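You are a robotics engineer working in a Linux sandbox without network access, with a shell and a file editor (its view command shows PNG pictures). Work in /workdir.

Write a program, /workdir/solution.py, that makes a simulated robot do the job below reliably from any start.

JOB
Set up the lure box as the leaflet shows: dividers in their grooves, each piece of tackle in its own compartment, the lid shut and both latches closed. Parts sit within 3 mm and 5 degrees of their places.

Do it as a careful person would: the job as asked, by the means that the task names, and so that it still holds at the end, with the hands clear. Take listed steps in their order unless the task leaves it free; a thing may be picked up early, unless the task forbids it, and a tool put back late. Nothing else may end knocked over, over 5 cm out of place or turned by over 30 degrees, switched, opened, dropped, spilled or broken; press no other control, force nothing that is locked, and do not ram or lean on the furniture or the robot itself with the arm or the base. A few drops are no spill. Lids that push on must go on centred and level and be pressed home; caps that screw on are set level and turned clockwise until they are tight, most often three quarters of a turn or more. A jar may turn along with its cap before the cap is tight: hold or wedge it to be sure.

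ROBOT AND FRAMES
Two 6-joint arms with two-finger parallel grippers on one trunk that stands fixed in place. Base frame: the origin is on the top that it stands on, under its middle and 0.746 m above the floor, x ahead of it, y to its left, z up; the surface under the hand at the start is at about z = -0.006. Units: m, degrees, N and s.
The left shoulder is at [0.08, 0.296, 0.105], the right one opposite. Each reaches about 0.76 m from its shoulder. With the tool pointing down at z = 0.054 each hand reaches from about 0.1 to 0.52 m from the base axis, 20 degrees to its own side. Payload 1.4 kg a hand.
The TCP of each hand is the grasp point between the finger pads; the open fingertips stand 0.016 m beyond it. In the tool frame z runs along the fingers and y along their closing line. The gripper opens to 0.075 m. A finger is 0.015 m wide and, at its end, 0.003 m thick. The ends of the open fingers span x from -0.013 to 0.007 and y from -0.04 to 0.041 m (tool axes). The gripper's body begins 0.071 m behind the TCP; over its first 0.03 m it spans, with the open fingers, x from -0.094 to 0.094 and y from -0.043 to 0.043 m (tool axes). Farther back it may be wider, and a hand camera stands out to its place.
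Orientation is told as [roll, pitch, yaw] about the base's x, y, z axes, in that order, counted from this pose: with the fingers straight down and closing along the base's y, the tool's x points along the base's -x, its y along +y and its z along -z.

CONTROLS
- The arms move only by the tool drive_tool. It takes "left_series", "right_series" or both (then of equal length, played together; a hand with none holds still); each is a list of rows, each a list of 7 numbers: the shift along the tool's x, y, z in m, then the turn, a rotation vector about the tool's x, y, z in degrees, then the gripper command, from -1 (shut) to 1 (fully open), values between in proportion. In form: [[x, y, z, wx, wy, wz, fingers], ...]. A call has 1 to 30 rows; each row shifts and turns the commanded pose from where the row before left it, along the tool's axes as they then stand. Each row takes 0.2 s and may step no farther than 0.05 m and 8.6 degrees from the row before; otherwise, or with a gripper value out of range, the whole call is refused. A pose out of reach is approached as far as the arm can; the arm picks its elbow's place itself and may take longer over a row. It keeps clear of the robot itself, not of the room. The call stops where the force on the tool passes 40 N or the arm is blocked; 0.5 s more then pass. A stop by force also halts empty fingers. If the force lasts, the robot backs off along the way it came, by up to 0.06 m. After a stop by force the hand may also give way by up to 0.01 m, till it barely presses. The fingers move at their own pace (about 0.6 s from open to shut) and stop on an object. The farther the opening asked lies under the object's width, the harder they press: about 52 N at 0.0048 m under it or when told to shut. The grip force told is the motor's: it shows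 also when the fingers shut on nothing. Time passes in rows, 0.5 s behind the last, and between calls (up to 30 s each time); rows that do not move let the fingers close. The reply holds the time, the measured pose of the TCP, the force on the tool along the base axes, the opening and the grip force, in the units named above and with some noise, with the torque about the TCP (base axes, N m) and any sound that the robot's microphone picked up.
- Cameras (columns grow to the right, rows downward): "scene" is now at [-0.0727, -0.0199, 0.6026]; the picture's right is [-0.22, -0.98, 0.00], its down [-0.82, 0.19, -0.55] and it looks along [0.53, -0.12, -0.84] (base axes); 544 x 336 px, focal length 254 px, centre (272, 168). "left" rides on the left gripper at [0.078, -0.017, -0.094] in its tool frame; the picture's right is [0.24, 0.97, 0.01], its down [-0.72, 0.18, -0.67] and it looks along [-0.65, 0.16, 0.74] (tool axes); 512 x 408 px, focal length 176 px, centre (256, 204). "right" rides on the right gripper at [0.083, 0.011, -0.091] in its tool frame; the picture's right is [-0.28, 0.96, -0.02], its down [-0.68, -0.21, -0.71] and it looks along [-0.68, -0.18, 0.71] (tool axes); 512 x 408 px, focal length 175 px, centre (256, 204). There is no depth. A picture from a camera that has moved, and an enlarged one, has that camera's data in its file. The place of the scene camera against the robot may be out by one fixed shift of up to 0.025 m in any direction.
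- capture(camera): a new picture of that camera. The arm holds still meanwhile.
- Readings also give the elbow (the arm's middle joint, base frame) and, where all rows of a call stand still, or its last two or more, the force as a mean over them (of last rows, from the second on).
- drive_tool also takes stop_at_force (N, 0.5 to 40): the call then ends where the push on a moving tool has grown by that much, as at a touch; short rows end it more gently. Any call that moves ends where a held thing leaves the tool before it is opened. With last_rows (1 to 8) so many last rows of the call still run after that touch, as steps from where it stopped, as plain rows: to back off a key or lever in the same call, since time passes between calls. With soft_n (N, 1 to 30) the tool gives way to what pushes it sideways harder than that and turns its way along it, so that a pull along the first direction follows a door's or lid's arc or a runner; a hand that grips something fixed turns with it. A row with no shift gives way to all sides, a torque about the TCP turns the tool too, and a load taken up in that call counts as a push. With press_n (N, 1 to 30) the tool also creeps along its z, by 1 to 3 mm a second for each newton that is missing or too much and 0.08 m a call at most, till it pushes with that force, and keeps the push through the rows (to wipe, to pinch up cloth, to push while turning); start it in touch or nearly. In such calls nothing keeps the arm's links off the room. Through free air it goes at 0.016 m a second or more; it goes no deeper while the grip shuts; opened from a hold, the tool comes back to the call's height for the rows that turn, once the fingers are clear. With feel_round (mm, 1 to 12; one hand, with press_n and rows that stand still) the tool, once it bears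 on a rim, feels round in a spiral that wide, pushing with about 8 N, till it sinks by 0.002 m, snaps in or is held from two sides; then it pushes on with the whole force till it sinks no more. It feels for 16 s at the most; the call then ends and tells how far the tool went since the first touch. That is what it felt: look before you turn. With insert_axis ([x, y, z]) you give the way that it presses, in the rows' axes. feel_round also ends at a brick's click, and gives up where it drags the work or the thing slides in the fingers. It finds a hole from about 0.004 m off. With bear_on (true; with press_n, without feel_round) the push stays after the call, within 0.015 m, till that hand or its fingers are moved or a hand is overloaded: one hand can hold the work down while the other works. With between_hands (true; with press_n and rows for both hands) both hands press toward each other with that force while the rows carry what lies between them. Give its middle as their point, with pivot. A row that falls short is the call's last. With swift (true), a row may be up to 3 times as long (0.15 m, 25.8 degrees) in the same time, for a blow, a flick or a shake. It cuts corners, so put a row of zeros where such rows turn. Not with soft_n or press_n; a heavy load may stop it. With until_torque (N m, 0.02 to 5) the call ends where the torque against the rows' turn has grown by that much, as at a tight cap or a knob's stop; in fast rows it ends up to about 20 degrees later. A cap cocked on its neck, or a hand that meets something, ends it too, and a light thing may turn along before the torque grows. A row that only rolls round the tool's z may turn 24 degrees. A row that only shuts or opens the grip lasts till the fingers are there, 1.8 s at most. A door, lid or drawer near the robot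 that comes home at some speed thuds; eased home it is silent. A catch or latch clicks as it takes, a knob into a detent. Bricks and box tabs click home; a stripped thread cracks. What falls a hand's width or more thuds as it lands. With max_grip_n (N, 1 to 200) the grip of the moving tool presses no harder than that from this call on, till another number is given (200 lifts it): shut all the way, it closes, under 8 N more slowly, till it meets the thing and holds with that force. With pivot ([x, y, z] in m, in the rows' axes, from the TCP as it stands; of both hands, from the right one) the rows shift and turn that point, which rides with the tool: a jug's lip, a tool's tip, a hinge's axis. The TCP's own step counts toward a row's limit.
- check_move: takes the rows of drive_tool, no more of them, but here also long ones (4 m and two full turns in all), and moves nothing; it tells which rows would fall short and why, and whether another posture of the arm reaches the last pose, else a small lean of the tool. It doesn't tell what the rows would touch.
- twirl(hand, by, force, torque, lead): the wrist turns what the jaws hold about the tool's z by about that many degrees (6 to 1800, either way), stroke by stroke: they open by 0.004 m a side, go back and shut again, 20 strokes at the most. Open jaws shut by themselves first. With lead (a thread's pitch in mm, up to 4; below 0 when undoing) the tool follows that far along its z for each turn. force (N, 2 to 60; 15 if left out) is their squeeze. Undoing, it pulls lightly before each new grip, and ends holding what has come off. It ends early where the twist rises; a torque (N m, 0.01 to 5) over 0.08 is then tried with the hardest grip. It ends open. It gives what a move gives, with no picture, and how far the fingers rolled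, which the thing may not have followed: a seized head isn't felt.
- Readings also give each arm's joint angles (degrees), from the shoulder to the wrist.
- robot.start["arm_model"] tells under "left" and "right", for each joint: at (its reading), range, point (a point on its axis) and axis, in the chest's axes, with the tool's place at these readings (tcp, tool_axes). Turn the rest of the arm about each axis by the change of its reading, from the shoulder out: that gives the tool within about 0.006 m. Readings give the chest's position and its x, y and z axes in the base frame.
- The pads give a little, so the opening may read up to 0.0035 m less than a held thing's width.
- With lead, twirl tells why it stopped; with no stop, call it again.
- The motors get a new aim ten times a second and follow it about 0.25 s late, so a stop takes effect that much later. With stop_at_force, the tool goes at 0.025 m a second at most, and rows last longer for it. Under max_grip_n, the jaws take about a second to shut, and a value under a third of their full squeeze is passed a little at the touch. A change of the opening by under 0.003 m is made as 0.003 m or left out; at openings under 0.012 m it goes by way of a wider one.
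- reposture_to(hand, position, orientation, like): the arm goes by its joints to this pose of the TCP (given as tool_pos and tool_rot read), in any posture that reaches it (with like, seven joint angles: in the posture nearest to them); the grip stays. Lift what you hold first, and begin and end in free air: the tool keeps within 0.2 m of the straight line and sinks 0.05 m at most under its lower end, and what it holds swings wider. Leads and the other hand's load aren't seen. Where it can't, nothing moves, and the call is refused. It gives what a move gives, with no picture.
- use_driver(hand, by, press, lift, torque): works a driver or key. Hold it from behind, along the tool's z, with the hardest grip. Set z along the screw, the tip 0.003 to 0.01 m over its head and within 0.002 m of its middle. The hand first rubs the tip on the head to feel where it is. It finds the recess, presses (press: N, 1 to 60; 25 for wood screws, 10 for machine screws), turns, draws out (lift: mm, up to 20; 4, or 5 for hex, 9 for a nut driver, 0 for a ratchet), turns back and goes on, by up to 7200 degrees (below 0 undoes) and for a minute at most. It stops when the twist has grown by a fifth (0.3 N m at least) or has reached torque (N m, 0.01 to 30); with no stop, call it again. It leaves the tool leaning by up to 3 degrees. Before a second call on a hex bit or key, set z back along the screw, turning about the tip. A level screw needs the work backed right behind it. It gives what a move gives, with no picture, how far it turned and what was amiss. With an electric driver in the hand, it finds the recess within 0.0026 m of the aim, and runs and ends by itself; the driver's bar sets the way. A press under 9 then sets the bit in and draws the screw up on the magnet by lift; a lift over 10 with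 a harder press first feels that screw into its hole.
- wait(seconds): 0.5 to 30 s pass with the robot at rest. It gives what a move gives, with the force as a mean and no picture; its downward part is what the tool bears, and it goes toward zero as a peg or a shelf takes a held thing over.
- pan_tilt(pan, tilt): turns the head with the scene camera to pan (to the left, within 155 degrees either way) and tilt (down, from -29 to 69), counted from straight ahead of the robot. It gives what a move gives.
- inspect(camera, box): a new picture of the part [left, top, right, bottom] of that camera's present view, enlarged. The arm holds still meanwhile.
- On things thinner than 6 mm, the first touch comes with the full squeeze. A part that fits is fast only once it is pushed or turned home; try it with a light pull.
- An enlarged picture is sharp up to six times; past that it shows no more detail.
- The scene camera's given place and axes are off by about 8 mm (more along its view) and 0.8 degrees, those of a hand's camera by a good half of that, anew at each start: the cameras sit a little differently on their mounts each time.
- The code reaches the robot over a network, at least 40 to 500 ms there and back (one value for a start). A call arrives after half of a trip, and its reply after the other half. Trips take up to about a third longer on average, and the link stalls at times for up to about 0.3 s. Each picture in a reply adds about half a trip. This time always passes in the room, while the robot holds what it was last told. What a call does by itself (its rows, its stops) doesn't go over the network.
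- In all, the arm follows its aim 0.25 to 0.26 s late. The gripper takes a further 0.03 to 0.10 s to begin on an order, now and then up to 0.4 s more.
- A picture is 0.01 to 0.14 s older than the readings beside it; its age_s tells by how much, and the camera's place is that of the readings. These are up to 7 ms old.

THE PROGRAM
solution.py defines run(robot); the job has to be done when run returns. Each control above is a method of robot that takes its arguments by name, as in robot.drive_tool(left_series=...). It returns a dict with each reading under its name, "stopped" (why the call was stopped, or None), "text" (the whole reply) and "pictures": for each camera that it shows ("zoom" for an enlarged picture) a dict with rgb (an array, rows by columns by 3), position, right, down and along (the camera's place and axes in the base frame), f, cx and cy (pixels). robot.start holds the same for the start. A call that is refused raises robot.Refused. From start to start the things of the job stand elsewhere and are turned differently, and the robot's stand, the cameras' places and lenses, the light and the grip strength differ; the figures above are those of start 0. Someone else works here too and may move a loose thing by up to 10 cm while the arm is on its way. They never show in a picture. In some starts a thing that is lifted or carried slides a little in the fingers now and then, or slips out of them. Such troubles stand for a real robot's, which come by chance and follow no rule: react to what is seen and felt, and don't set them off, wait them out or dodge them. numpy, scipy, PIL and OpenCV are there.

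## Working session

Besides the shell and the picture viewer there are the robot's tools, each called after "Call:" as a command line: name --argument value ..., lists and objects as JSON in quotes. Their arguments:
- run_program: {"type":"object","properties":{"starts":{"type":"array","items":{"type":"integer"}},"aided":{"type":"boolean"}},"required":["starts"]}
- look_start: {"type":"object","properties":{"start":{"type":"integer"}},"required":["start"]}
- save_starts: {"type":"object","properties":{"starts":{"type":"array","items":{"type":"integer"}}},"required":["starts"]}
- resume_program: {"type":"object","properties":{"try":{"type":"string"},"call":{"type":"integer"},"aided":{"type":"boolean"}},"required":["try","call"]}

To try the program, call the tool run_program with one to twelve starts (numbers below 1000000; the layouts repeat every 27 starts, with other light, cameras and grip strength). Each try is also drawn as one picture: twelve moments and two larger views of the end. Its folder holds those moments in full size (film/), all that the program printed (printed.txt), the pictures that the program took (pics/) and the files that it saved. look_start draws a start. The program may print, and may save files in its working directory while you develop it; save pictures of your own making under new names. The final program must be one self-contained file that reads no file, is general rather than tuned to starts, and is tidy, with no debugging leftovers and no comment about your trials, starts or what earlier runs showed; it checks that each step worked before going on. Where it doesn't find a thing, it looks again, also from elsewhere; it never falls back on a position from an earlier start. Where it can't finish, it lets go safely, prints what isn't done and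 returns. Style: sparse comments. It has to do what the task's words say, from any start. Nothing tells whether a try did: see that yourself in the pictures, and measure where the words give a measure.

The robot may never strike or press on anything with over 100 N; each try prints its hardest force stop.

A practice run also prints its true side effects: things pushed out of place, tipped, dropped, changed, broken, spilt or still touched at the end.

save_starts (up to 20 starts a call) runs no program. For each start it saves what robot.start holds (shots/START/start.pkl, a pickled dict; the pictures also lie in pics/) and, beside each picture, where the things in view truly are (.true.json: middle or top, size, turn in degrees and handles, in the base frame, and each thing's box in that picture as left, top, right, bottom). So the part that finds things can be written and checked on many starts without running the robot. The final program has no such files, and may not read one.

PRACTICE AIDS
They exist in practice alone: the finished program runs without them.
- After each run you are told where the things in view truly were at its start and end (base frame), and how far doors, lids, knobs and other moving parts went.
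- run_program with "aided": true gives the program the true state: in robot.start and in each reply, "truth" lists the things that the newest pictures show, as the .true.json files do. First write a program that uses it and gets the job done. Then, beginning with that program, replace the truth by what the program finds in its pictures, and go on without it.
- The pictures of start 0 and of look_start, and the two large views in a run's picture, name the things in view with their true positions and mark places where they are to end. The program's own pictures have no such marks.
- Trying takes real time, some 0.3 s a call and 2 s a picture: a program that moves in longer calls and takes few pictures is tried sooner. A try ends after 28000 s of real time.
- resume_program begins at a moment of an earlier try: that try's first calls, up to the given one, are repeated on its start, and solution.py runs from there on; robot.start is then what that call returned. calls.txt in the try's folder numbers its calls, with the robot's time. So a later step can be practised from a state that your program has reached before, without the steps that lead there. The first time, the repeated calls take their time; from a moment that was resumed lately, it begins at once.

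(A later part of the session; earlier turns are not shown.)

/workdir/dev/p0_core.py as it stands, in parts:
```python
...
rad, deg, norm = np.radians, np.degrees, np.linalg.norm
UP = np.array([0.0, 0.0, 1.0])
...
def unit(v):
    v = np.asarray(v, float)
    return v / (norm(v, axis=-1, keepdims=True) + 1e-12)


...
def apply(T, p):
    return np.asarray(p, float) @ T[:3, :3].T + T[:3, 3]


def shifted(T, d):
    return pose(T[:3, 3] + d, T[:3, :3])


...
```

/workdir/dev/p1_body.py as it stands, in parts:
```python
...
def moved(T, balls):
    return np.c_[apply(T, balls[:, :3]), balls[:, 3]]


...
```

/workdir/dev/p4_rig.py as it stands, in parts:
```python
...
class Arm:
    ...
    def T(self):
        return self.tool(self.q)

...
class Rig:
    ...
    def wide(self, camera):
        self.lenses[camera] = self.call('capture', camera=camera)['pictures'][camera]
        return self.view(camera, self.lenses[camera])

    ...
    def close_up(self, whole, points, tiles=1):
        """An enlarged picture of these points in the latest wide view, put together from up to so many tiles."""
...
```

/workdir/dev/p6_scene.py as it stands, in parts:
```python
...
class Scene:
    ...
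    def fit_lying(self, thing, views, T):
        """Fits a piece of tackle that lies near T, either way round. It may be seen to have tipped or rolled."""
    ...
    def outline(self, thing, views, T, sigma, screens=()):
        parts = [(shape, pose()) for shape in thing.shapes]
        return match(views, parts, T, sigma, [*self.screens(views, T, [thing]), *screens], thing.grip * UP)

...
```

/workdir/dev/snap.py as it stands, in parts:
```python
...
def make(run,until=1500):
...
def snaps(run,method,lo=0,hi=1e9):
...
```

```bash
cd /workdir; cat dev/p6_scene.py
```

```text
# ---------------------------------------------------------------- the things of the job

GROOVES = [(k * PITCH, -ROW) for k in (-2, -1, 0, 1)] + [(k * PITCH, ROW) for k in (-1, 1)]
SLOT_SHAPE = Shape(corners(block(pose([0, 0, RACK[2]]), [-0.0022, -RACK[1], -0.0001], [0.0022, RACK[1], 0])))
RACK_PARTS = [(Shape(corners(block(pose(), RACK * [-1, -1, 0], RACK)), 'wood'), pose())] + [(SLOT_SHAPE, pose([x, 0, 0])) for x in SLOTS]


def lid_frame(B, angle):
    return B @ pose([0, 0.087, BOX[2]], rx(-angle))


def lid_block(B, angle):
    return block(lid_frame(B, angle), [-BOX[0], -LID, -0.001], [BOX[0], 0, 0.005])


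def tab_block(B, angle):
    return block(lid_frame(B, angle), [-0.03, -0.184, -0.001], [0.03, 0, 0.005])


def latch_frame(B, x, angle):
    return B @ pose([x, -0.088, 0.022], rx(angle))


def rack_mask(view, T, stretch=1.0):
    return view.paint(np.zeros_like(view.hidden), corners(block(T, RACK * [-stretch, -1, 0], RACK * [stretch, 1, 1])))


def disc(radius, bottom, top, tint=None, n=40, at=pose(), side=(UP, -2)):
    return Shape(apply(at, np.vstack([ring(radius, bottom, n), ring(radius, top, n)])), tint, side)


class Part:
    """A thing to grip. It is at T on the table, at seat in the box or at slot in the rack; place is the seat it is to have.

    It is gripped at the height grip with the force squeeze; where it is alike, it may be let go in any of its yaws.
    The fingers open wider than it by slack on the table and by play in the box.
    An outline counts as its own from the quality fair on, and beyond doubt from good on.
    """

    T, seat, slot, place, done, fallen, looks = None, None, None, None, False, False, 0
    squeeze, slack, play, leans, shifts, alike, fair, good, failed = 15, 0.014, 0.007, (0,), (0,), True, 0.25, 0.35, ()


class Divider(Part):
    name, width, slack, grip, squeeze, yaws = 'divider', 0.003, 0.02, 0.028, 200, (90, 270)
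    points = np.vstack([lattice([-0.0015, 0.0015], [-0.0395, 0.0395], [0.004, 0.035]),
                        lattice([-0.0006, 0.0006], [-0.0375, 0.0375], [0, 0.039])])
    shapes, racked_shape = [Shape(points, 'light')], Shape(points)
    balls = np.c_[lattice([0], np.linspace(-0.036, 0.036, 7), [0.003, 0.02, 0.036]), np.full(21, 0.003)]

    def __init__(self, x):
        self.slot, self.measured = pose([x, 0, SLOT_FLOOR]), False

    def solid(self, T):
        return block(T, DIVIDER * [-1, -1, 0], DIVIDER)


class Round(Part):
    yaws, turns, anchor = range(0, 360, 15), 1, (0, 0)

    def __init__(self, name, colour, x, radius, level):
        self.name, self.mark, self.level, self.place = name, colour, level, pose([x, -ROW, FLOOR])
        self.balls = np.vstack([np.c_[ring(self.width / 2 - 0.008, z, 8), np.full(8, 0.008)] for z in (0.008, self.height - 0.008)])
        self.score = round_score(colour, radius, level)

    def solid(self, T):
        return drum(T, self.width / 2, 0, self.height)


class Bobber(Round):
    width, height, grip, leans, rests = 0.031, 0.034, 0.0145, (0, -20, 20), (42, 74, 107)

    def __init__(self, colour, x):
        super().__init__(colour + ' bobber', colour, x, 0.015, 0.015)
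        rings = [ring(0.0154 * np.cos(a), self.grip + 0.0154 * np.sin(a), 32) for a in rad(np.arange(-64, 90, 12))]
        self.ball, self.button = Shape(np.vstack(rings)), disc(0.003, 0.0296, 0.0341, n=42)
        self.shapes = [Shape(np.vstack(rings[4:]), colour), self.ball, Shape(self.button.points[::3])]

    def off_colour(self, view, T, screens):
        """The share of what shows of it at T that is white where it should be coloured, or the other way round."""
        N, centre, eye = unit(np.random.default_rng(0).normal(size=(4000, 3))), apply(T, self.grip * UP), view.T[:3, 3]
        P, facing = centre + 0.0154 * N, N @ unit(eye - centre)
        weight = facing * (facing > 0.3) * ~behind(P, eye, screens) * view.shows(view.project(P))
        white, coloured = (gather([view], name, P[None])[0] for name in ('pale', self.mark))
        return weight @ np.where(N @ T[:3, 2] > -0.28, white, coloured) / (weight.sum() + 10)


class Tub(Round):
    width, height, grip = 0.032, 0.028, 0.021

    def __init__(self, name, colour, x):
        super().__init__(name + ' tub', colour, x, 0.016, 0.025)
        self.shapes, self.body = [disc(0.016, 0.0205, 0.0277, colour)], Shape(np.vstack([ring(0.0148, 0, 40), ring(0.015, 0.0277, 40)]))


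class Spool(Round):
    width, height, grip = 0.056, 0.018, 0.011

    def __init__(self, x):
        super().__init__('leader spool', 'pink', x, 0.0215, 0.018)
        self.shapes = [disc(0.0215, 0.0179, 0.018, 'pink'), disc(0.028, 0.016, 0.018)]


class Bait(Part):
    width, height, grip, level, yaws, turns, alike = 0.019, 0.018, 0.009, 0.01, (0, 180), 16, False
    leans, shifts, rests, fair, good = (0, -15, 15, -23, 23), (0, -0.014, 0.007, 0.014), (-48, -98, -155, 128, 90), 0.17, 0.3
    profile = np.array([[-30.7, -29.5, -25, -19.5, -14.4, -5, 5, 15, 25.4, 31.6, 33],
                        [0.9, 3.8, 5.9, 7.9, 8.9, 9.7, 9.2, 7.8, 5.2, 2.5, 1.4],
                        [2.4, 6.9, 9, 9, 9, 9, 9, 9, 9, 7.1, 3.4]]).T / 1000
    points = np.vstack([np.c_[np.full(20, x), ring(1, 0, 20)[:, :2] * radii + [0, 0.009]] for x, *radii in profile])
    lip = Shape(apply(pose([-0.0265, -0.0055, 0.009], rz(220)),
                      np.vstack([lattice([x], [-0.0006, 0.0006], [-z, z]) for x, z in ((0, 0.0054), (0.0123, 0.0083))])), None, ([0, -1, 0], -0.6))
    eyes = [disc(radius, 0, 0.0001, tint, n, pose([-0.0226, 0.0028, 0.009 + 0.008 * s], rx(-23 * s) @ ry(-10 * s)), ([0, 0.47, 0.88 * s], 0.25))
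            for radius, tint, n in ((0.0015, 'dark', 16), (0.0028, None, 12)) for s in (1, -1)]
    eyelets = [disc(0.0021, 0.009, 0.0091, None, 10, pose([x, y, 0]), ([0, np.sign(y), 0], -0.5))
               for x, y in ((-0.0335, 0), (0.0354, 0), (-0.0029, -0.0113))]
    balls = beads([-0.028, 0, 0.009, 0.009], [0.026, 0, 0.009, 0.009], 5)

    def __init__(self, colour, x):
        self.name, self.place, self.score = colour + ' crankbait', pose([x + 0.0022, ROW + 0.0005, FLOOR]), bait_score(colour)
        if colour == 'white':
            self.mark, self.anchor, body = 'red', (-0.024, 0), [Shape(self.points), Shape(self.points[:100], 'warm')]
        else:
            self.mark, self.anchor, body = colour, (0, 0), [Shape(self.points, 'cool' if colour == 'blue' else 'warm')]
        self.shapes = body + [self.lip] + self.eyes + self.eyelets

    def solid(self, T):
        return block(T, [-0.037, -0.013, 0], [0.035, 0.01, self.height], 0.008)


class Handle(Part):
    """A place where the box or the rack is gripped to slide it."""

    yaws, squeeze, play, alike = (0, 180), 200, 0.018, False

    def __init__(self, name, width, grip, seat=None, slot=None):
        self.name, self.width, self.grip, self.seat, self.slot = name, width, grip, seat, slot


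def fence(*points):
    """Balls along the lines through these points."""
    return np.vstack([beads([*a, 0.003], [*b, 0.003], int(norm(np.subtract(a, b)) / 0.015) + 2) for a, b in zip(points, points[1:])])


HANDLES = {'rack': [Handle('rack', 2 * RACK[1], 0.01, slot=pose([x, 0, 0])) for x in (0, -0.034, 0.034, -0.068, 0.068, -0.09, 0.09)],
           'box': [Handle('box', WALL, 0.041, seat=pose([x, y, 0], rz(a)))
                   for x, y, a in [(x, 0, 0) for x in (-0.022, 0.022, -0.066, 0.066, -0.11, 0.11)] +
                   [(x, y, 90) for x in (-0.1335, 0.1335) for y in (-0.03, 0.03)]]}
OUTLINES = {'rack': fence(*[(0.1 * i, 0.045 * j, 0.01) for i, j in ((1, 1), (1, -1), (-1, -1), (-1, 1), (1, 1))]),
            'box': np.vstack([fence((0, -0.085, 0.02), (0.057, -0.115, 0.02), (0.093, -0.115, 0.02), (0.133, -0.085, 0.02),
                                    (0.133, 0.087, 0.02), (0, 0.087, 0.02)) * [side, 1, 1, 1] for side in (1, -1)] +
                             [fence((0.133, 0.09, 0.045), (0.133, 0.2, 0.177), (-0.133, 0.2, 0.177), (-0.133, 0.09, 0.045))])}


def tackle_list():
    """The tackle in the leaflet's order."""
    return [Bobber('red', -0.1105), Tub('split shot', 'blue', -0.066), Bobber('yellow', -0.022), Tub('swivel', 'purple', 0.022),
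            Spool(0.0885), Bait('orange', -2 * PITCH), Bait('blue', 0), Bait('white', 2 * PITCH)]


class Scene:
    """Where everything is."""
    avoided = []  #D

    def __init__(self, rig):
        self.rig, self.tackle, self.dividers = rig, tackle_list(), [Divider(x) for x in SLOTS]
        self.lid, self.latches, self.rack, self.furniture = LID_OPEN, {x: LATCH_OPEN for x in LATCHES}, None, []
        self.supposed_box, self.avoided = None, []

    @property
    def B(self):
        return self.rig.known.box() if self.supposed_box is None else self.supposed_box

    @property
    def z(self):
        return self.B[2, 3]

    @property
    def bands(self):
        return box_bands if self.lid else shut_box_bands

    @property
    def racked(self):
        return [d for d in self.dividers if d.slot is not None]

    def where(self, thing):
        if thing.slot is not None:
            return None if self.rack is None else self.rack @ thing.slot
        return thing.T if thing.seat is None else self.B @ thing.seat

    def pose_of(self, body):
        return self.B if body == 'box' else self.rack

    def supposing(self, body, T):
        """The scene as it would be with the 'box' or the 'rack' at T."""
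        scene = copy.copy(self)
        scene.supposed_box, scene.rack = (T, self.rack) if body == 'box' else (self.supposed_box, T)
        return scene

    def blocks(self, skip=()):
        B, (x, y, z) = self.B, BOX
        out = self.furniture + [block(B, [-x, c - WALL / 2, 0], [x, c + WALL / 2, z]) for c in (WALL / 2 - y, 0, y - WALL / 2)]
        out += [block(B, [c - WALL / 2, -y, 0], [c + WALL / 2, y, z]) for c in (WALL / 2 - x, x - WALL / 2)]
        if 'ribs' not in skip:
            out += [block(B, [k * PITCH - 0.0036, a, 0], [k * PITCH + 0.0036, b, 0.043]) for k in range(-2, 3)
                    for a, b in ((-y, -0.079), (-0.0045, 0.0045), (0.079, y))]
        if 'lid' not in skip:
            out += [lid_block(B, self.lid), tab_block(B, self.lid)]
        out += [block(latch_frame(B, c, angle), [-0.018, -0.008, -0.003], [0.018, 0.007, 0.031])
                for c, angle in self.latches.items() if c not in skip]
        if self.rack is not None and 'rack' not in skip:
            out.append(block(self.rack, RACK * [-1, -1, 0], RACK))
        return out + [t.solid(self.where(t)) for t in self.dividers + self.tackle if t not in skip and self.where(t) is not None]

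    def space(self, arm, width, load=None, skip=(), dip=0.0, planning=False):
        """The arm's free space. For planning, the other arm counts as parked."""
        others = [around(part) for part in arm.other.parts(arm.other.parked if planning else None)]
        return Space(arm, self.blocks(skip) + others, self.z, width, load, dip)

    def open_to(self, P, margin=0.0, also=()):
        return Solids(self.furniture + FRAME + list(also)).distances(P).min(0) > margin

    def in_box(self, T):
        return (np.abs(inv(self.B) @ T)[:2, 3] < BOX[:2]).all()

    def on_rack(self, T, margin=0.0):
        return self.rack is not None and (np.abs(inv(self.rack) @ T)[:2, 3] < RACK[:2] + margin).all()

    def mask(self, view, also=(), inset=0.0):
        """The view with the box (less an inset), the furniture and these solids hidden."""
        latches = [block(latch_frame(self.B, x, a), [-0.02, -0.009, -0.004], [0.02, 0.008, 0.033]) for x, a in self.latches.items()]
        view.veil = lid_block(self.B, self.lid)
        return view.without(self.furniture + latches + [block(self.B, (inset - BOX) * [1, 1, 0], BOX - inset)] + list(also))

    def screens(self, views, T, skip):
        """The solids that may stand between the cameras and a thing at T."""
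        blocks = self.blocks(['lid', 'ribs', *skip]) + FRAME
        sight = np.vstack([np.linspace(T[:3, 3], view.T[:3, 3], 20) for view in views])
        return list(itertools.compress(blocks, Solids(blocks).distances(sight).min(1) < 0.06))

    def find_box(self, views, centre, reach):
        """The box's rough pose. A short search also allows for the tackle in it and for a shut lid."""
        look, least = ('green', 0.75) if reach > 0.3 else ('dusky', 0.5)
        starts = seeds(views, look, self.z + 0.025, lambda P: norm(P - centre, axis=1) < reach, 150)
        T, score = spot(views, box_score(look), np.vstack([starts, centre + ring(0.002, 0)]), self.z, 16, 0.13, spread=0.02)
        log('rough box', score)
        return T if score > least else None

    def find_furniture(self, views):
        def near(P):
            return norm(P - self.B[:3, 3], axis=1) < 0.75

        self.furniture = []
        wall, score = spot(views, wall_score, seeds(views, 'olive', self.z, near, 200), self.z, 24, 0.5, spread=0.03)
        if score > 0.1 and (apply(inv(wall), [self.B[:3, 3], *ARM_BASE.values()])[:, 1] < -0.05).all():
            self.furniture.append(block(wall, [-2, 0, 0], [2, 1, 2]))
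        starts = seeds(views, 'busy', self.z + 0.044, lambda P: near(P) & self.open_to(P), 900)
        leaflet, score = spot(views, leaflet_score, starts, self.z, 18, 0.2, (-0.106, 0.026), 0.015)
        if score > 0.55:
            wide, high = LEAFLET_SIZE
            self.furniture += [block(leaflet @ LEAFLET, [-wide - 0.005, -0.003, 0], [wide + 0.005, 0.01, high + 0.005]),
                               block(leaflet, [-wide, 0.09, 0], [wide, 0.2, 0.15])]
        return score > 0.55

    def find_rack(self, views, centre, reach):
        """Looks for the block with the dividers. Returns whether it was found."""
        views = [self.mask(view) for view in views]
        starts = seeds(views, 'slats', self.z + 0.03, lambda P: norm(P - centre, axis=1) < reach, 600)
        fits = [(None, 0.8)]
        while len(starts) and len(fits) < 4:
            T, _ = spot(views, rack_score, starts, self.z, 12, 0.1, spread=0.015)
            starts = starts[norm(starts - T[:3, 3], axis=1) > 0.14]
            close = apply(T, lattice(np.linspace(-0.03, 0.03, 21), [-0.01, 0, 0.01], [0]))
            fits.append(spot(views, slots_score, close, self.z, 60, 0.08, spread=0.003))
        T, _ = best_fit(fits)
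        if T is None:
            return False
        if self.rack is not None and T[:3, 0] @ self.rack[:3, 0] < 0:
            T = T @ pose(R=rz(180))
        return self.sight_rack(views, T) and self.sight_rack(views, self.rack)

    def wood_overlap(self, view, T):
        """How well the wood in the view agrees with the block at T."""
        seen, wood = (rack_mask(view, T, 1.7) > 0) & (view.hidden == 0), layer(view, 'wood')
        bare = rack_mask(view, T) > view.without([d.solid(T @ d.slot) for d in self.racked]).hidden
        return (bare * wood)[seen].sum() / (np.maximum(bare, wood)[seen].sum() + 1)

    def sight_rack(self, views, guess=None):
        """Measures the block, and how the dividers stand in its slots. It is easily taken to be some slots off."""
< truncated 8 characters >def wood_on(T):
            return layer(views[0], 'wood')[rack_mask(views[0], T) > views[0].hidden].sum() + 20

        fits, start = [], self.rack if guess is None else guess
        starts = [start @ pose([x, 0, 0]) for x in np.r_[-0.004, 0.004, np.linspace(-0.136, 0.136, 33)]]
        most = max(map(wood_on, starts))
        for T in starts[:2] + [T for T in starts[2:] if wood_on(T) > 0.7 * most]:
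            T, quality = match(views, RACK_PARTS, T, [0.004, 0.006, 0, 0, 0, 0.03], [d.solid(T @ d.slot) for d in self.racked])
            if not any(self.in_box(pose(p)) for p in corners(block(T, 0.005 - RACK, RACK - 0.005))):
                anew = guess is not None or abs((inv(start) @ T)[0, 3]) > 0.016
                fits.append((min(quality, 0.65) + 0.5 * (self.wood_overlap(views[0], T) + wood_on(T) / most) - 0.05 * anew, quality, T, anew))
        _, quality, T, anew = max(fits, key=lambda fit: fit[0], default=(0, 0, start, False))
        log('rack', T[:3, 3], yaw_of(T), quality, anew, 2 * (_ - quality + 0.05 * anew) - 1, len(fits))
        if quality < 0.27 + 0.03 * anew:
            return False
        self.rack = T
        if anew:
            for d, seen in zip(self.racked, sorted((Divider(x) for x in SLOTS), key=lambda d: -self.sight_slot(d, views))):
                d.slot, d.measured = seen.slot, seen.measured
        else:
            for d in self.racked:
                self.sight_slot(d, views)
        return True

    def sight_slot(self, d, views):
        before, pivot = self.where(d), 0.006 * UP
        slant = max(abs(unit(apply(inv(before), view.T[:3, 3]))[0]) for view in views)
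        if d.measured and not 0.15 < slant < 0.6:
            return 1.0
        screens = self.screens(views, before, [other for other in self.racked if abs(other.slot[0, 3] - d.slot[0, 3]) < 0.01])
        starts = itertools.product([0] if d.measured else [0, -0.016, 0.016], [-4, 4])
        T, quality = best_fit(match(views, [(d.racked_shape, pose())], before @ pose(pivot + [0, y, 0], ry(lean)) @ pose(-pivot),
                                    [0.0005, 0.006, 0.0005, 0, 0.05, 0.006], screens, pivot) for y, lean in starts)
        if quality > d.fair:
            d.slot, d.measured = d.slot @ pose([0, (inv(before) @ T)[1, 3], 0]), slant > 0.15
        return quality

    def find_tackle(self, thing, views, centre, reach, least=0.0):
        """Looks for one piece of tackle on the table. Returns how well its outline fits, or 0 if it is not found."""
        others = [t.solid(self.where(t)) for t in self.tackle if t is not thing and self.where(t) is not None]
        views = [self.mask(view, others, 0.012 * thing.fallen) for view in views]
        starts = seeds(views, thing.mark, self.z + thing.level, lambda P: norm(P - centre, axis=1) < reach)
        fits, tried = [(None, 0.0)], []
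        maybe_tipped = views[0].camera != 'scene' if isinstance(thing, Bobber) else thing.fallen and isinstance(thing, Tub)
        while len(fits) < 4 and len(tried) < 6 and fits[-1][1] < thing.good:
            T, score = spot(views, thing.score, starts, self.z, thing.turns, 0.03, thing.anchor, 0.004)
            if score < (0.15 if maybe_tipped else 0.5):
                break
            repeats = sum(apart(T, other) < 0.002 for other in tried)
            tried.append(T)
            starts = starts[norm(starts - apply(T, [*thing.anchor, thing.level]), axis=1) > 0.015 + 0.025 * repeats]
            if not repeats and (score >= 0.5 or views[0].shows(views[0].project(apply(T, [thing.level * UP]))).all()):
                ray = gap(shifted(T, thing.level * UP), views[0].T)[:3]
                raised = shifted(T, ray * RACK[2] / ray[2])
                fits.append(self.fit_lying(thing, views, raised if self.on_rack(raised) and self.on_rack(T, 0.4 * thing.width) else T))
                log('found', thing.name, fits[-1][0][:3, 3], yaw_of(fits[-1][0]), score, fits[-1][1])
        T, quality = best_fit(fits)
        if quality < max(least, thing.fair) or self.in_box(T):
            return 0
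        thing.T = T
        return quality

    def tell_apart(self, thing, view):
        """Forgets where a piece of tackle is if the view shows another of its colour there."""
        T, thing.T = thing.T, None
        if not any(self.find_tackle(twin, [view], T[:3, 3], 0.04, twin.good)
                   for twin in self.tackle if twin is not thing and twin.mark == thing.mark and twin.seat is None):
            thing.T = T

    def find_in_box(self, thing, view):
        """The likeliest pose of a piece of tackle in the box."""
        others = [t.solid(self.where(t)) for t in self.tackle if t is not thing and t.seat is not None]
        starts = seeds([view.without(others)], thing.mark, self.z + FLOOR + thing.level,
                       lambda P: (np.abs(apply(inv(self.B), P)) < BOX - 0.008).all(1), 12)
        guesses = [pose(p, self.B[:3, :3] @ rz(yaw)) @ pose(-np.r_[thing.anchor, 0])
                   for p in starts for yaw in range(0, 360, 360 if thing.alike else 30)]
        return best_fit(self.fit_lying(thing, [view], T) for T in [self.B @ thing.place] + guesses)[0]

    def fit_lying(self, thing, views, T):
        """Fits a piece of tackle that lies near T, either way round. It may be seen to have tipped or rolled."""
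        middle, sigma = thing.grip * UP, [0.003, 0.0035, 0.0002, 0, 0, 0.1 * (not thing.alike)]
        ground = FLOOR if self.in_box(T) else RACK[2] * self.on_rack(T)
        level = pose([*apply(T, middle)[:2], self.z + ground], rz(yaw_of(self.B if T[2, 2] < 0.9999 and thing.alike else T)))
        fits = [self.outline(thing, views, level @ pose(R=rz(turn)), sigma) for turn in (0, 180)[:2 - thing.alike]]
        if isinstance(thing, Bobber) and norm(gap(T, views[0].T)[:3]) < 0.36:
            return self.fit_tipped(thing, views, fits[0][0], T[:3, :3]) or fits[0]
        if isinstance(thing, Bait) and best_fit(fits)[1] < 0.31:
            return self.fit_rolled(thing, views, level, best_fit(fits)[1]) or best_fit(fits)
        if isinstance(thing, Tub) and thing.fallen and fits[0][1] < 0.45:
            return self.fit_toppled(thing, views, T, level[2, 3], fits[0][1]) or fits[0]
        return best_fit(fits)

    def fit_toppled(self, tub, views, T, ground, upright_quality):
        """Fits a tub near T that lies on its side, else returns None.

        It is told as tipped only by what a hand has to undo for it to right itself.
        """
        middle, parts = tub.grip * UP, [(shape, pose()) for shape in tub.shapes + [tub.body]]
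        centre, screens = views[0].on_level(views[0].project(apply(T, middle)), ground + tub.width / 2), self.screens(views, T, [tub])

        def fit(S):
            return match(views, parts, S, [0.0002, 0.003, 0.003, 0.2, 0, 0], screens + [drum(S, 0.011, 0.002, 0.026)], middle)

        S, quality = fit(best_fit(fit(pose(centre, rz(yaw) @ ry(88)) @ pose(-middle)) for yaw in range(0, 360, 30))[0])
        front = tub.width / 2 * unit(apply(inv(S), views[0].T[:3, 3]) * [1, 1, 0])
        arc = np.array([rz(a) @ front for a in range(-60, 61, 10)])
        on_lid, on_body = (gather(views[:1], tub.mark, apply(S, arc + z * UP)[None], unseen).mean() for z, unseen in ((0.024, 0.0), (0.01, 1.0)))
        log('toppled', quality, apply(S, middle), deg(np.arctan2(S[1, 2], S[0, 2])), on_lid, on_body)
        if quality < max(0.3, upright_quality + 0.1) or on_lid < on_body + 0.1:
            return None
        return S @ pose(middle, ry(-26)) @ pose(-middle), quality

    def fit_rolled(self, bait, views, T, flat_quality):
        """Fits a bait near T that has rolled off its flank, else returns None.

        On the table it is told as lying flat; in the box, as rolled by what a hand can undo in one go.
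        """
        middle = bait.grip * UP
        S, quality = best_fit(self.outline(bait, views, T @ pose(middle, rz(turn) @ rx(roll)) @ pose(-middle), [0.003, 0.002, 0.002, 0, 0.05, 0.05])
                              for turn in (0, 180) for roll in bait.rests)
        log('keeled', quality, flat_quality, deg(np.arctan2(S[2, 1], S[2, 2])))
        if quality < max(0.33, flat_quality + 0.12):
            return None
        centre = views[0].on_level(views[0].project(apply(S, middle)), T[2, 3] + bait.grip)
        return pose(centre, rz(yaw_of(S)) @ rx(-36 * self.in_box(T))) @ pose(-middle), quality

    def fit_tipped(self, bobber, views, T, before):
        """Fits a bobber near T that does not stand upright, else returns None. A glint on it may look like its button.

        One that lies on its side is told as tipped only by what a hand can undo in one go.
        """
        screens, middle, stood = self.screens(views, T, [bobber]), bobber.grip * UP, before[2, 2] > 0.92
        ray = unit(apply(T, middle) - views[0].T[:3, 3])

        def off_colour(S):
            return bobber.off_colour(views[0], S, screens + [lid_block(self.B, self.lid + a) for a in (-3, 3)])

        def signs(S):
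            button = match(views, [(bobber.button, pose())], S, [0.0003, 0.0003, 0, 0, 0, 0], screens)[1]
            return 0.3 * (button or -0.3) - 2 * off_colour(S)

        def fit(R, doubt, odds):
            S, quality = self.outline(bobber, views, pose(centre, R) @ pose(-middle), [0.001] * 3 + [doubt, doubt, 0])
            return S, quality, quality + signs(S) + odds - 0.15 * (S[:3, 2] @ ray < -0.93 and S[2, 2] < 0.92)

        if stood and signs(T) > 0.06:
            return None
        centre = apply(best_fit(match(views, [(bobber.ball, pose())], shifted(T, d), [0.002] * 3 + [0] * 3, screens)
                                for d in [-0.01 * ray, 0 * ray, 0.01 * ray, *ring(0.009, 0, 7)])[0], middle)
        turns = sorted((rz(a) @ ry(tip) @ rz(-a) for tip in bobber.rests for a in range(0, 360, 20)),
                       key=lambda R: off_colour(pose(centre, R) @ pose(-middle)))
        fits = [fit(R, 0.1, 0) for R in turns[:16]] + [fit(before, 0.05, 0.1)]
        upright = fit(np.eye(3), 0.015, 0.15 * stood)
        T, quality, rating = max([upright] + [found for found in fits if found[0][2, 2] < 0.87], key=lambda found: found[2])
        log('rolled', quality, max([f[2] for f in fits if f[0][2, 2] < 0.87] + [-1]) - upright[2], signs(T), deg(np.arccos(T[2, 2])))
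        if T is upright[0] or quality < bobber.good:
            return None
        excess = max(np.arccos(T[2, 2]) - rad(75), 0)
        return pose(apply(T, middle), rot(excess * unit(np.cross(T[:3, 2], UP))) @ T[:3, :3]) @ pose(-middle), quality

    def fit_held(self, thing, views, T, pads):
        """Fits a thing that is held near T. It may have slid or turned between the pads."""
        spin, fingers = pose(), []
        if isinstance(thing, Divider):
            sigma = [0.0006, 0.0025, 0.0025, 0.025, 0.012, 0.01]
            # Its near end shows in front of the fingers.
            views[0].hidden[:], fingers = 0, [block(pads @ pose(-PAD), [-0.008, -0.03, -0.09], [0.01, 0.03, 0.019])]
        elif isinstance(thing, Bait):
            sigma = [0.002, 0.002, 0.0015, 0, 0.05, 0.05]
        else:
            sigma, spin = [0.0025, 0.0015, 0.0018, 0, 0, 0], pose(R=rz(yaw_of(inv(T) @ pads)))

        def fit(slip, doubt, odds):
            S, quality = self.outline(thing, views, pads @ slip @ inv(pads) @ T @ spin, doubt, fingers)
            return quality - odds - 18 * norm(apply(S, thing.grip * UP) - apply(T, thing.grip * UP)), S @ inv(spin), quality

        plain, others = fit(pose(), sigma, 0), []
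        if plain[2] < 0.46:
            others += [fit(pose(p), sigma, 0.02) for p in lattice(np.linspace(-0.012, 0.012, 5), [0], [-0.007, 0, 0.007])]
        if plain[2] < 0.4 and not isinstance(thing, (Divider, Bobber)):
            others += [fit(pose(R=ry(a)), sigma + 0.05 * np.eye(6)[4], 0.05 + abs(a) / 1000) for a in (-36, -24, -12, 12, 24, 36)]
        return max([plain] + [other for other in others if other[2] > 0.22 + thing.good / 2], key=lambda found: found[0])[1:]

    def fit_depth(self, thing, view, T, quality):
        """At a flat angle, a thing's size tells its distance better than the table's height does."""
        ray = unit(apply(T, thing.grip * UP) - view.T[:3, 3])
        fits = [self.outline(thing, [view], shifted(T, s * ray), [0.003, 0.003, 0.002, 0, 0, 0])
                for s in np.linspace(-0.024, 0.024, 7) if ray[2] > -0.63 and thing.alike]
        return best_fit([(T, quality + 0.05)] + fits)[0]

    def outline(self, thing, views, T, sigma, screens=()):
        parts = [(shape, pose()) for shape in thing.shapes]
        return match(views, parts, T, sigma, [*self.screens(views, T, [thing]), *screens], thing.grip * UP)

    def refresh(self, view, but=None):
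        """Notes the tackle that has been moved, as far as this view tells."""
        def score(thing):
            return thing.score(lambda name, points, unseen=0.0: gather([view], name, apply(thing.T, points)[None], unseen))[0]

        for thing in self.tackle:
            if thing is not but and thing.T is not None and score(thing) < 0.4:
                before, middle = thing.T, apply(thing.T, thing.grip * UP)
                if self.find_tackle(thing, [view], middle, 0.13):
                    whole = view.inside(view.project(corners(thing.solid(thing.T)))).all()
                    log('refresh', thing.name, whole, score(thing), norm(apply(thing.T, thing.grip * UP) - middle))
                    if not whole or score(thing) < 0.33 or norm(apply(thing.T, thing.grip * UP) - middle) < 0.015:
                        thing.T = before

    def free_spots(self, view, reserved=()):
        """Bare places on the table, each with its distance to the nearest thing."""
        P = lattice(np.arange(0.1, 0.6, 0.02), np.arange(-0.7, 0.4, 0.02), [self.z])
        patch = np.vstack([ring(0.02, 0, 6), ring(0.04, 0), ring(0.055, 0, 24)])
        bare = gather([self.mask(view)], 'plain', P[:, None] + patch).min(1) > 0.3
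        box = block(self.B, BOX * [-1, -1, 0], BOX + [0, 0.11, 0])
        room = Solids(self.blocks() + FRAME + self.avoided + [box, *reserved]).distances(P).min(0)
        return P[bare & (room > 0.05)], room[bare & (room > 0.05)]

    def sight_latch(self, x, view):
        """Measures a latch's angle by its orange outline."""
        orange, scores = (layer(view, 'orange') - 0.4) * (view.hidden == 0), []
        for angle in range(int(LATCH_OPEN) + 1):
            mask, T = np.zeros_like(view.hidden), latch_frame(self.B, x, angle)
            for lo, hi in (([-0.018, -0.0035, 0.002], [0.018, -0.0005, 0.03]), ([-0.018, -0.009, 0.0275], [0.018, 0.0065, 0.031])):
                view.paint(mask, corners(block(T, lo, hi)))
            scores.append(orange[mask > 0].sum() / (np.count_nonzero(mask) + 50))
        log('latch', x, np.argmax(scores), max(scores))
        if max(scores) > 0.1:
            self.latches[x] = float(np.argmax(scores))
        return max(scores) > 0.1
```

```bash
cd /workdir; cat dev/p5_match.py; cat dev/snap.py
```

```text
# ---------------------------------------------------------------- matching outlines

class Shape:
    """Points along the edges of a convex solid. Its tint names a layer that is stronger inside than around it.

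    It shows only from its side: a direction, and the least cosine between that and the line of sight.
    """

    def __init__(self, points, tint=None, side=(UP, -2)):
        self.points, self.tint, self.side, hull, rows = points, tint, side, ConvexHull(points), []
        for i, k in np.argwhere(hull.neighbors > np.arange(len(hull.neighbors))[:, None]):
            faces = hull.equations[[i, hull.neighbors[i, k]], :3]
            a, b = points[np.delete(hull.simplices[i], k)]
            if faces[0] @ faces[1] < 0.9999:
                n = max(1, int((75 if len(points) < 20 else 35) * np.sqrt(norm(b - a))))
                rows += [[a + (b - a) * (j + 0.5) / n, unit(b - a), *faces] for j in range(n)]
        self.edges = np.array(rows)

    def seen(self, view, T, screens):
        """The edge points that the view shows, and what each asks of the edge field."""
        P, along, one, other = self.edges.transpose(1, 0, 2)
        sight = unit(apply(inv(T), view.T[:3, 3]) - P)
        facing = (sight * one).sum(1) > 0, (sight * other).sum(1) > 0
        rim = facing[0] != facing[1]
        keep = (rim | (facing[0] & ((one * other).sum(1) < 0.92))) & (sight @ self.side[0] > self.side[1])
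        W = apply(T, P[keep])
        keep[keep] = view.shows(np.clip(view.project(W), -9, 9999), 2) & ~behind(W + 0.003 * unit(view.T[:3, 3] - W), view.T[:3, 3], screens)
        out = np.cross(along, sight)[keep]
        out *= np.sign((out * (one + other)[keep]).sum(1))[:, None]
        x, y = unit((out @ T[:3, :3].T @ view.T[:3, :3])[:, :2]).T
        share = rim[keep] * (0.6 if self.tint else 0.0)
        weight = norm(out, axis=1) * np.where(rim[keep], 1, 0.6)
        return P[keep], np.c_[(1 - share) * (x * x - y * y), (1 - share) * 2 * x * y, -share * x, -share * y] * weight[:, None], weight.sum()


def edge_field(view, tint, blur):
    """For each pixel, the direction of the edges near it (as a doubled angle) and the slope of a layer."""
    def slope(image):
        return [cv2.Sobel(image, -1, 1 - k, k) / 8 for k in (0, 1)]

    if (tint, 0) not in view.layers:
        x, y = slope(layer(view, 'logs'))
        power = (x * x + y * y).mean(2)
        total = power + 6 * np.median(power) + 0.006 ** 2 + 0.25 * cv2.dilate(power, np.ones((5, 5)))
        # Under a wide blur, smooth shading would outweigh the edges.
        shading = 6 * cv2.morphologyEx(power, cv2.MORPH_OPEN, np.ones((9, 9)))
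        u, v = slope(layer(view, tint or 'light'))
        steep = cv2.dilate(np.hypot(u, v), np.ones((5, 5))) + 0.04
        view.layers[tint, 0] = [np.dstack([1.25 * (x * x - y * y).mean(2) / t, 2.5 * (x * y).mean(2) / t, u / steep, v / steep])
                                for t in (total, total + shading)]
    if (tint, blur) not in view.layers:
        view.layers[tint, blur] = cv2.GaussianBlur(view.layers[tint, 0][blur > 2], (0, 0), blur) * np.float32(np.hypot(1, blur / 1.3))
    return view.layers[tint, blur]


def match(views, parts, T, sigma, screens=(), pivot=(0, 0, 0)):
    """Fits the outlines of parts, each (shape, pose in the thing), for a thing that is near T.

    sigma is the doubt about T: shifts along and turns about its own axes at the pivot.
    Returns the pose and how well the edges agree (up to 1).
    """
    rng, sigma, P0 = np.random.default_rng(0), np.asarray(sigma, float), pose(pivot)
    mean, cov = np.zeros(6), np.eye(6) * 1.7
    span = np.vstack([corners(block(T @ at, s.points.min(0), s.points.max(0))) for s, at in parts])
    views = [view.cropped(np.c_[span, np.full(len(span), 0.012 + 3 * sigma[:3].max())]) for view in views]
    for count in [320] + [160] * 21 + [1]:
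        X = mean + rng.normal(size=(count, 6)) @ np.linalg.cholesky(cov).T * (np.arange(count) > 0)[:, None]
        poses = np.tile(np.eye(4), (count, 1, 1))
        poses[:, :3, 3], poses[:, :3, :3] = (X * sigma)[:, :3], Rotation.from_rotvec((X * sigma)[:, 3:]).as_matrix()
        poses = T @ P0 @ poses @ inv(P0)
        hiding = list(screens) + [block(poses[0] @ at, s.points.min(0), s.points.max(0)) for s, at in parts if len(s.points) < 20]
        value, quality = -(X * X).sum(1) / 2, []
        for view in views:
            M, got, most = np.float32(inv(view.T) @ poses), 0.0, 1e-6
            for shape, at in parts:
                P, wanted, weight = shape.seen(view, poses[0] @ at, hiding if len(parts) > 1 else screens)
                if len(P):
                    uv = view.pixels(np.float32(apply(at, P)) @ M[:, :3, :3].transpose(0, 2, 1) + M[:, None, :3, 3])
                    blur = 2 ** int(np.clip(np.log2(0.5 * np.median(norm(uv.std(0), axis=1)) + 1e-6), 0, 4))
                    got, most = got + (sample(edge_field(view, shape.tint, blur), uv) * wanted).sum((1, 2)), most + weight
            value = value + 40 * got / max(most, 40)
            quality += [got[0] / most] if most > 15 else []
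        best = X[np.argsort(-value)[:20]]
        cov = 0.35 * cov + 0.6 * (best - mean).T @ (best - mean) / len(best)
        mean = np.average(best, axis=0, weights=1 / np.arange(3, 3 + len(best)))
    return poses[0], np.mean(quality or [0.0])


def best_fit(fits):
    return max(fits, key=lambda fit: fit[1])
"""snap.py run... : replays runs with their own code, pickles the Job at the entry of chosen methods.
snaps(run, method) then yields (call, job, args) made of the PRESENT code, wired to the logged replies."""
import sys,io,types,pickle,importlib.util,contextlib
import lib
from lib import *
METHODS='sight sight_held stow locate check_seats shut_lid close_latch recover keep survey fit_divider sight_box find_box put_back'.split()
class Pk(pickle.Pickler):
    def persistent_id(s,o):
        if isinstance(o,(types.FunctionType,Replay,types.GeneratorType,itertools.chain)) or type(o).__name__ in('View','Shape'): return 'x'
        if isinstance(o,np.ndarray) and o.size>1e5: return 'x'
class OldHold:
    def __new__(c,*a): return Hold(*(a if len(a)==7 else a[:4]+(0,)+a[4:]))
class Un(pickle.Unpickler):
    def persistent_load(s,i): return None
    def find_class(s,m,n):
        if n=='Hold': return OldHold
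        return getattr(lib,n) if m=='sol' else super().find_class(m,n)
class Truthful(Replay):
    last_text=''
    @property
    def seen_truth(s):
        now=[]; k=s.i
        while k>0 and not(now and s.L[k][1]=='drive_tool'): now+=(s.L[k][3].get('truth') or [])*bool(s.L[k][3].get('pictures')); k-=1
        return dict(now=now,**{'box':t for t in now if t['name']=='lure box'})
def make(run,until=1500):
    spec=importlib.util.spec_from_file_location('sol',f'/workdir/runs/{run}/solution.py'); S=importlib.util.module_from_spec(spec); sys.modules['sol']=S; spec.loader.exec_module(S)
    R=Replay(run); R.L=R.L[:until]; R.__dict__.update(seen_truth=None,last_text=''); out=[]
    for m in METHODS:
        def new(self,*a,m=m,old=getattr(S.Job,m,None)):
            f=io.BytesIO(); Pk(f).dump((self,a)); out.append((m,R.i,f.getvalue()))
            for e in R.L[1:max(1,R.i-30)]:
                for p in e[3].get('pictures',{}).values(): p.pop('rgb',0)
            return old(self,*a)
        setattr(S.Job,m,new)
    try:
        with contextlib.redirect_stdout(io.StringIO()): S.run(R)
    except Replay.End: pass
    pickle.dump(out,open(f'/workdir/runs/{run}/snaps.pkl','wb')); print(run,R.i,len(R.L),len(out))
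def snaps(run,method,lo=0,hi=1e9):
    if not os.path.exists(f'/workdir/runs/{run}/snaps.pkl'): make(run)
    R=Truthful(run); fresh={t.name:t for t in tackle_list()}
    for m,i,b in pickle.load(open(f'/workdir/runs/{run}/snaps.pkl','rb')):
        if m==method and lo<=i<=hi:
            job,a=Un(io.BytesIO(b)).load(); R.i=i; job.rig.robot=R; job.rig.lenses=dict(R.start['pictures'])
            for t in job.scene.tackle: t.__dict__.update(fresh[t.name].__dict__)
            job.__dict__.setdefault('begun',set())
            yield i,job,a
def watch(ims,keep=lambda:True):
    """draws every outline fit into ims"""
    old=lib.match
    def match(views,parts,T,sigma,screens=(),pivot=(0,0,0)):
        T1,q=old(views,parts,T,sigma,screens,pivot)
        for v in views if keep() else []:
            im=show(v)
            for s,at in parts: draw_shape(im,v,s,T@at,screens,(255,0,0)); draw_shape(im,v,s,T1@at,screens,(0,255,0))
            cv2.putText(im,'q%.2f'%q,(5,20),0,.6,(255,0,255),2); ims.append(im)
        return T1,q
    lib.match=match
if __name__=='__main__':
    from multiprocessing import Pool
    with Pool(2,maxtasksperchild=1) as P: P.map(make,sys.argv[1:],1)
```

```bash
cd /workdir/dev; cat > d1.py <<'E'
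from snap import *
run='067_start512'
if not os.path.exists(f'/workdir/runs/{run}/snaps.pkl'): make(run,420)
for i,job,(thing,arm) in snaps(run,'sight',330,420):
    scene=job.scene; T=thing.T; wide=job.rig.wide(arm.side)
    near=job.rig.close_up(wide, moved(T, thing.balls + [0, 0, 0, 0.02]))
    seen,q=scene.fit_lying(thing,[near],T)
    ray=unit(apply(seen,thing.grip*UP)-near.T[:3,3])
    print(i,'q',arm.q.round(),'T',T[:3,3].round(4),'seen',seen[:3,3].round(4),round(q,2),'ray',ray.round(2),'dist',norm(seen[:3,3]-near.T[:3,3]).round(3))
    for s in np.arange(-0.048,0.01,0.008):
        S,q=scene.outline(thing,[near],shifted(seen,s*ray),[0.003,0.003,0.002,0,0,0])
        print('   ',round(s,3),S[:3,3].round(4),round(q,2))
E
timeout 550 python3 d1.py 2>&1 | grep -v rolled | head -90
```

```text
067_start512 420 420 109
333 q [-14.  57.  35.  59.  -7. -13.] T [ 0.6303 -0.4313  0.0006] seen [ 0.6461 -0.4306  0.001 ] 0.48 ray [ 0.84 -0.11 -0.53] dist 0.181
    -0.048 [ 0.6063 -0.4212  0.0254] 0.17
    -0.04 [ 0.6123 -0.4264  0.018 ] 0.25
    -0.032 [ 0.6203 -0.4273  0.0141] 0.3
    -0.024 [ 0.6254 -0.4273  0.0116] 0.34
    -0.016 [ 0.6371 -0.4289  0.006 ] 0.62
    -0.008 [ 0.6381 -0.4291  0.0053] 0.62
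    0.0 [ 0.6448 -0.4304  0.0018] 0.5
    0.008 [ 0.6532 -0.4317 -0.0023] 0.45
336 q [-14.  60.  33.  59.  -7. -12.] T [ 0.6381 -0.4291  0.0053] seen [ 0.6475 -0.4275  0.0009] 0.34 ray [ 0.86 -0.09 -0.49] dist 0.168
    -0.048 [ 0.6058 -0.4185  0.0257] 0.16
    -0.04 [ 0.6118 -0.4243  0.0179] 0.17
    -0.032 [ 0.6221 -0.4246  0.0138] 0.26
    -0.024 [ 0.6304 -0.4256  0.0104] 0.35
    -0.016 [ 0.639  -0.4266  0.0069] 0.58
    -0.008 [ 0.6397 -0.4267  0.0065] 0.58
    0.0 [ 0.6484 -0.428   0.0027] 0.43
    0.008 [ 0.6561 -0.429  -0.0005] 0.38
354 q [-14.  58.  33.  61.  -7. -13.] T [ 0.6305 -0.4309  0.0008] seen [ 0.6478 -0.4306  0.001 ] 0.48 ray [ 0.84 -0.1  -0.54] dist 0.184
    -0.048 [ 0.6089 -0.422   0.0252] 0.18
    -0.04 [ 0.6126 -0.4265  0.0191] 0.23
    -0.032 [ 0.6194 -0.4265  0.0158] 0.27
    -0.024 [ 0.6281 -0.4277  0.0114] 0.37
    -0.016 [ 0.6383 -0.4288  0.0064] 0.61
    -0.008 [ 0.6393 -0.4289  0.0057] 0.62
    0.0 [ 0.6466 -0.4302  0.002 ] 0.51
    0.008 [ 0.6542 -0.4312 -0.0019] 0.45
357 q [-14.  62.  30.  60.  -7. -12.] T [ 0.6393 -0.4289  0.0057] seen [ 0.6493 -0.4268  0.0009] 0.35 ray [ 0.86 -0.08 -0.5 ] dist 0.17
    -0.048 [ 0.6079 -0.4182  0.0259] 0.16
    -0.04 [ 0.6153 -0.4241  0.0176] 0.18
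    -0.032 [ 0.6238 -0.424   0.0142] 0.24
    -0.024 [ 0.6318 -0.4249  0.0109] 0.33
    -0.016 [ 0.6405 -0.4258  0.0072] 0.58
    -0.008 [ 0.641  -0.4259  0.0069] 0.58
    0.0 [ 0.6505 -0.4272  0.0028] 0.44
    0.008 [ 0.6571 -0.428   0.    ] 0.39
375 q [-14.  59.  31.  62.  -7. -13.] T [ 0.6305 -0.4309  0.0008] seen [ 0.6407 -0.4286  0.0009] 0.15 ray [ 0.83 -0.09 -0.56] dist 0.176
    -0.048 [ 0.6032 -0.4296  0.0276] 0.18
    -0.04 [ 0.6097 -0.426   0.0212] 0.19
    -0.032 [ 0.6176 -0.4266  0.0174] 0.26
    -0.024 [ 0.6222 -0.4266  0.0151] 0.29
    -0.016 [ 0.631  -0.4277  0.0107] 0.39
    -0.008 [ 0.6393 -0.4285  0.0067] 0.6
    0.0 [ 0.641  -0.4289  0.0055] 0.59
    0.008 [ 0.6493 -0.4301  0.0014] 0.47
393 q [-14.  59.  32.  61.  -8. -13.] T [ 0.6306 -0.431   0.0008] seen [ 0.6375 -0.4274  0.0009] 0.14 ray [ 0.82 -0.08 -0.56] dist 0.171
    -0.048 [ 0.5994 -0.4249  0.0265] 0.11
    -0.04 [ 0.6068 -0.4254  0.023 ] 0.15
    -0.032 [ 0.6159 -0.4255  0.0186] 0.24
    -0.024 [ 0.6216 -0.4262  0.0158] 0.29
    -0.016 [ 0.6306 -0.4271  0.0114] 0.39
    -0.008 [ 0.6393 -0.428   0.0073] 0.62
    0.0 [ 0.6407 -0.4282  0.0064] 0.62
    0.008 [ 0.6486 -0.4293  0.0026] 0.49
411 q [-14.  57.  35.  59.  -7. -13.] T [ 0.6305 -0.4309  0.0008] seen [ 0.6461 -0.4316  0.001 ] 0.5 ray [ 0.83 -0.12 -0.55] dist 0.183
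    -0.048 [ 0.6072 -0.4222  0.0259] 0.19
    -0.04 [ 0.6111 -0.4264  0.0196] 0.22
    -0.032 [ 0.6195 -0.428   0.0151] 0.3
    -0.024 [ 0.6279 -0.429   0.0107] 0.39
    -0.016 [ 0.6371 -0.4301  0.0061] 0.63
    -0.008 [ 0.6382 -0.4304  0.0052] 0.64
    0.0 [ 0.6456 -0.4315  0.0014] 0.51
    0.008 [ 0.6521 -0.4331 -0.0022] 0.44
414 q [-15.  60.  32.  59.  -7. -13.] T [ 0.6382 -0.4304  0.0052] seen [ 0.6475 -0.4272  0.0009] 0.34 ray [ 0.87 -0.07 -0.49] dist 0.17
    -0.048 [ 0.6062 -0.4198  0.0251] 0.16
    -0.04 [ 0.6163 -0.4219  0.0205] 0.19
    -0.032 [ 0.6199 -0.425   0.0146] 0.23
    -0.024 [ 0.6281 -0.4257  0.0112] 0.3
    -0.016 [ 0.6389 -0.4265  0.0069] 0.58
    -0.008 [ 0.6395 -0.4266  0.0065] 0.59
    0.0 [ 0.6488 -0.4277  0.0026] 0.44
    0.008 [ 0.6559 -0.4283 -0.0003] 0.39
```

```bash
cd /workdir; grep -n "def apart" -A3 dev/p0_core.py; grep "seat divider\|==\|SLIDE\|after" runs/067_start518/out.txt | cut -c1-150 | awk '$1<260 || $1>760' | uniq | head -70; ls runs/067_start518 runs/067_start518/film
```

```text
83:def apart(A, B):
84-    """The distance between two poses, with a turn counted as its way at 5 cm from the axis."""
85-    return norm(gap(A, B) * [1, 1, 1, 0.05, 0.05, 0.05])
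86-
0 0 == raise the arms
2 9 == find the box and the parts
48 72 == fit divider 1
77 117 seat divider 0.719 [ 0.3 -0.2  2.   0.2  0.  -0. ] 
77 117 == fit divider 2
104 160 seat divider 0.735 [ 0.1  0.  -0.1  0.2 -0.  -0.1] 
104 160 == fit divider 3
142 232 seat divider 0.758 [ 0.4  0.   1.   0.2 -0.1 -0.3] 
142 232 == fit divider 4
150 244 SLIDE box 4.079 [-24.7   3.7   0.    0.    0.  -15. ] (-15, 0, 0, 0) 16.531 []
162 282 after [ 6.4  1.7 -0.2  0.   0.   1.4]
191 330 seat divider 0.639 [ 0.3 -0.3 -0.2  0.  -0.1  0.1] 
191 330 == fit divider 5
199 343 SLIDE rack 6.591 [ 72.6  31.3   0.    0.    0.  -15. ] (-15, 0, 0, 180) 10.431 []
213 385 after [-2.9 -2.2  0.1  0.   0.   0.6]
241 434 seat divider 0.697 [-0.3  0.1 -0.2 -0.1 -0.   0.1] 
241 434 == fit divider 6
249 444 SLIDE box 7.300 [ -0.   0.   0.   0.   0. -45.] (-8, 0, 0, 0) 16.787 []
767 1266 == put the box back
775 1280 SLIDE box 6.449 [41.1 19.6 -1.4  0.   0.  70.5] (-8, 0, 0, 180) 16.787 []
791 1348 after [-3.6 -1.2  1.3  0.   0.  -2.6]
791 1348 == put the divider block back
801 1361 SLIDE rack 10.000 [-60.6 -45.1  -0.1   0.    0.   14.6] (-15, 0, 0, 180) 10.431 []
812 1389 after [ 6.5  0.4  1.5  0.   0.  -0.2]
812 1389 == check the filled box
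815 1396 seat divider 0.556 [-0.   0.3  1.8  0.3 -0.   0.2] 
816 1396 seat divider 0.676 [0.2 0.3 1.4 0.2 0.  0.1] 
817 1396 seat divider 0.638 [-0.   0.2  1.3 -0.2  0.1  0.2] 
818 1396 seat divider 0.725 [-0.   0.2  4.1  0.5 -0.1  0.1] 
819 1396 seat divider 0.712 [-0.3  0.5  1.7  0.1 -0.1  0. ] 
820 1396 seat divider 0.728 [ 0.1  0.2  1.   0.2 -0.1 -0. ] 
828 1396 == set the divider straight
836 1413 NO SLIDE box
842 1420 NO SLIDE rack
848 1430 NO SLIDE box
854 1437 NO SLIDE rack
860 1448 NO SLIDE box
866 1455 NO SLIDE rack
872 1465 NO SLIDE box
878 1472 NO SLIDE rack
884 1482 NO SLIDE box
890 1489 NO SLIDE rack
896 1499 NO SLIDE box
902 1506 NO SLIDE rack
908 1517 NO SLIDE box
914 1524 NO SLIDE rack
920 1534 NO SLIDE box
926 1541 NO SLIDE rack
932 1551 NO SLIDE box
938 1558 NO SLIDE rack
938 1558 == set the red bobber straight
957 1596 == set the leader spool straight
981 1633 == set the orange crankbait straight
1004 1669 == set the white crankbait straight
1027 1708 == put the box back
1027 1708 == put the divider block back
1027 1708 == shut the lid
1033 1736 == close the left latch
1054 1786 == close the right latch
1078 1838 == move the hands clear
runs/067_start518:
calls.txt
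film
film.png
log.pkl
out.txt
pics
printed.txt
solution.py

runs/067_start518/film:
00_0s.png
01_96s.png
02_331s.png
03_549s.png
04_764s.png
05_1243s.png
06_1413s.png
07_1465s.png
08_1499s.png
09_1534s.png
10_1826s.png
11_1845s.png
```

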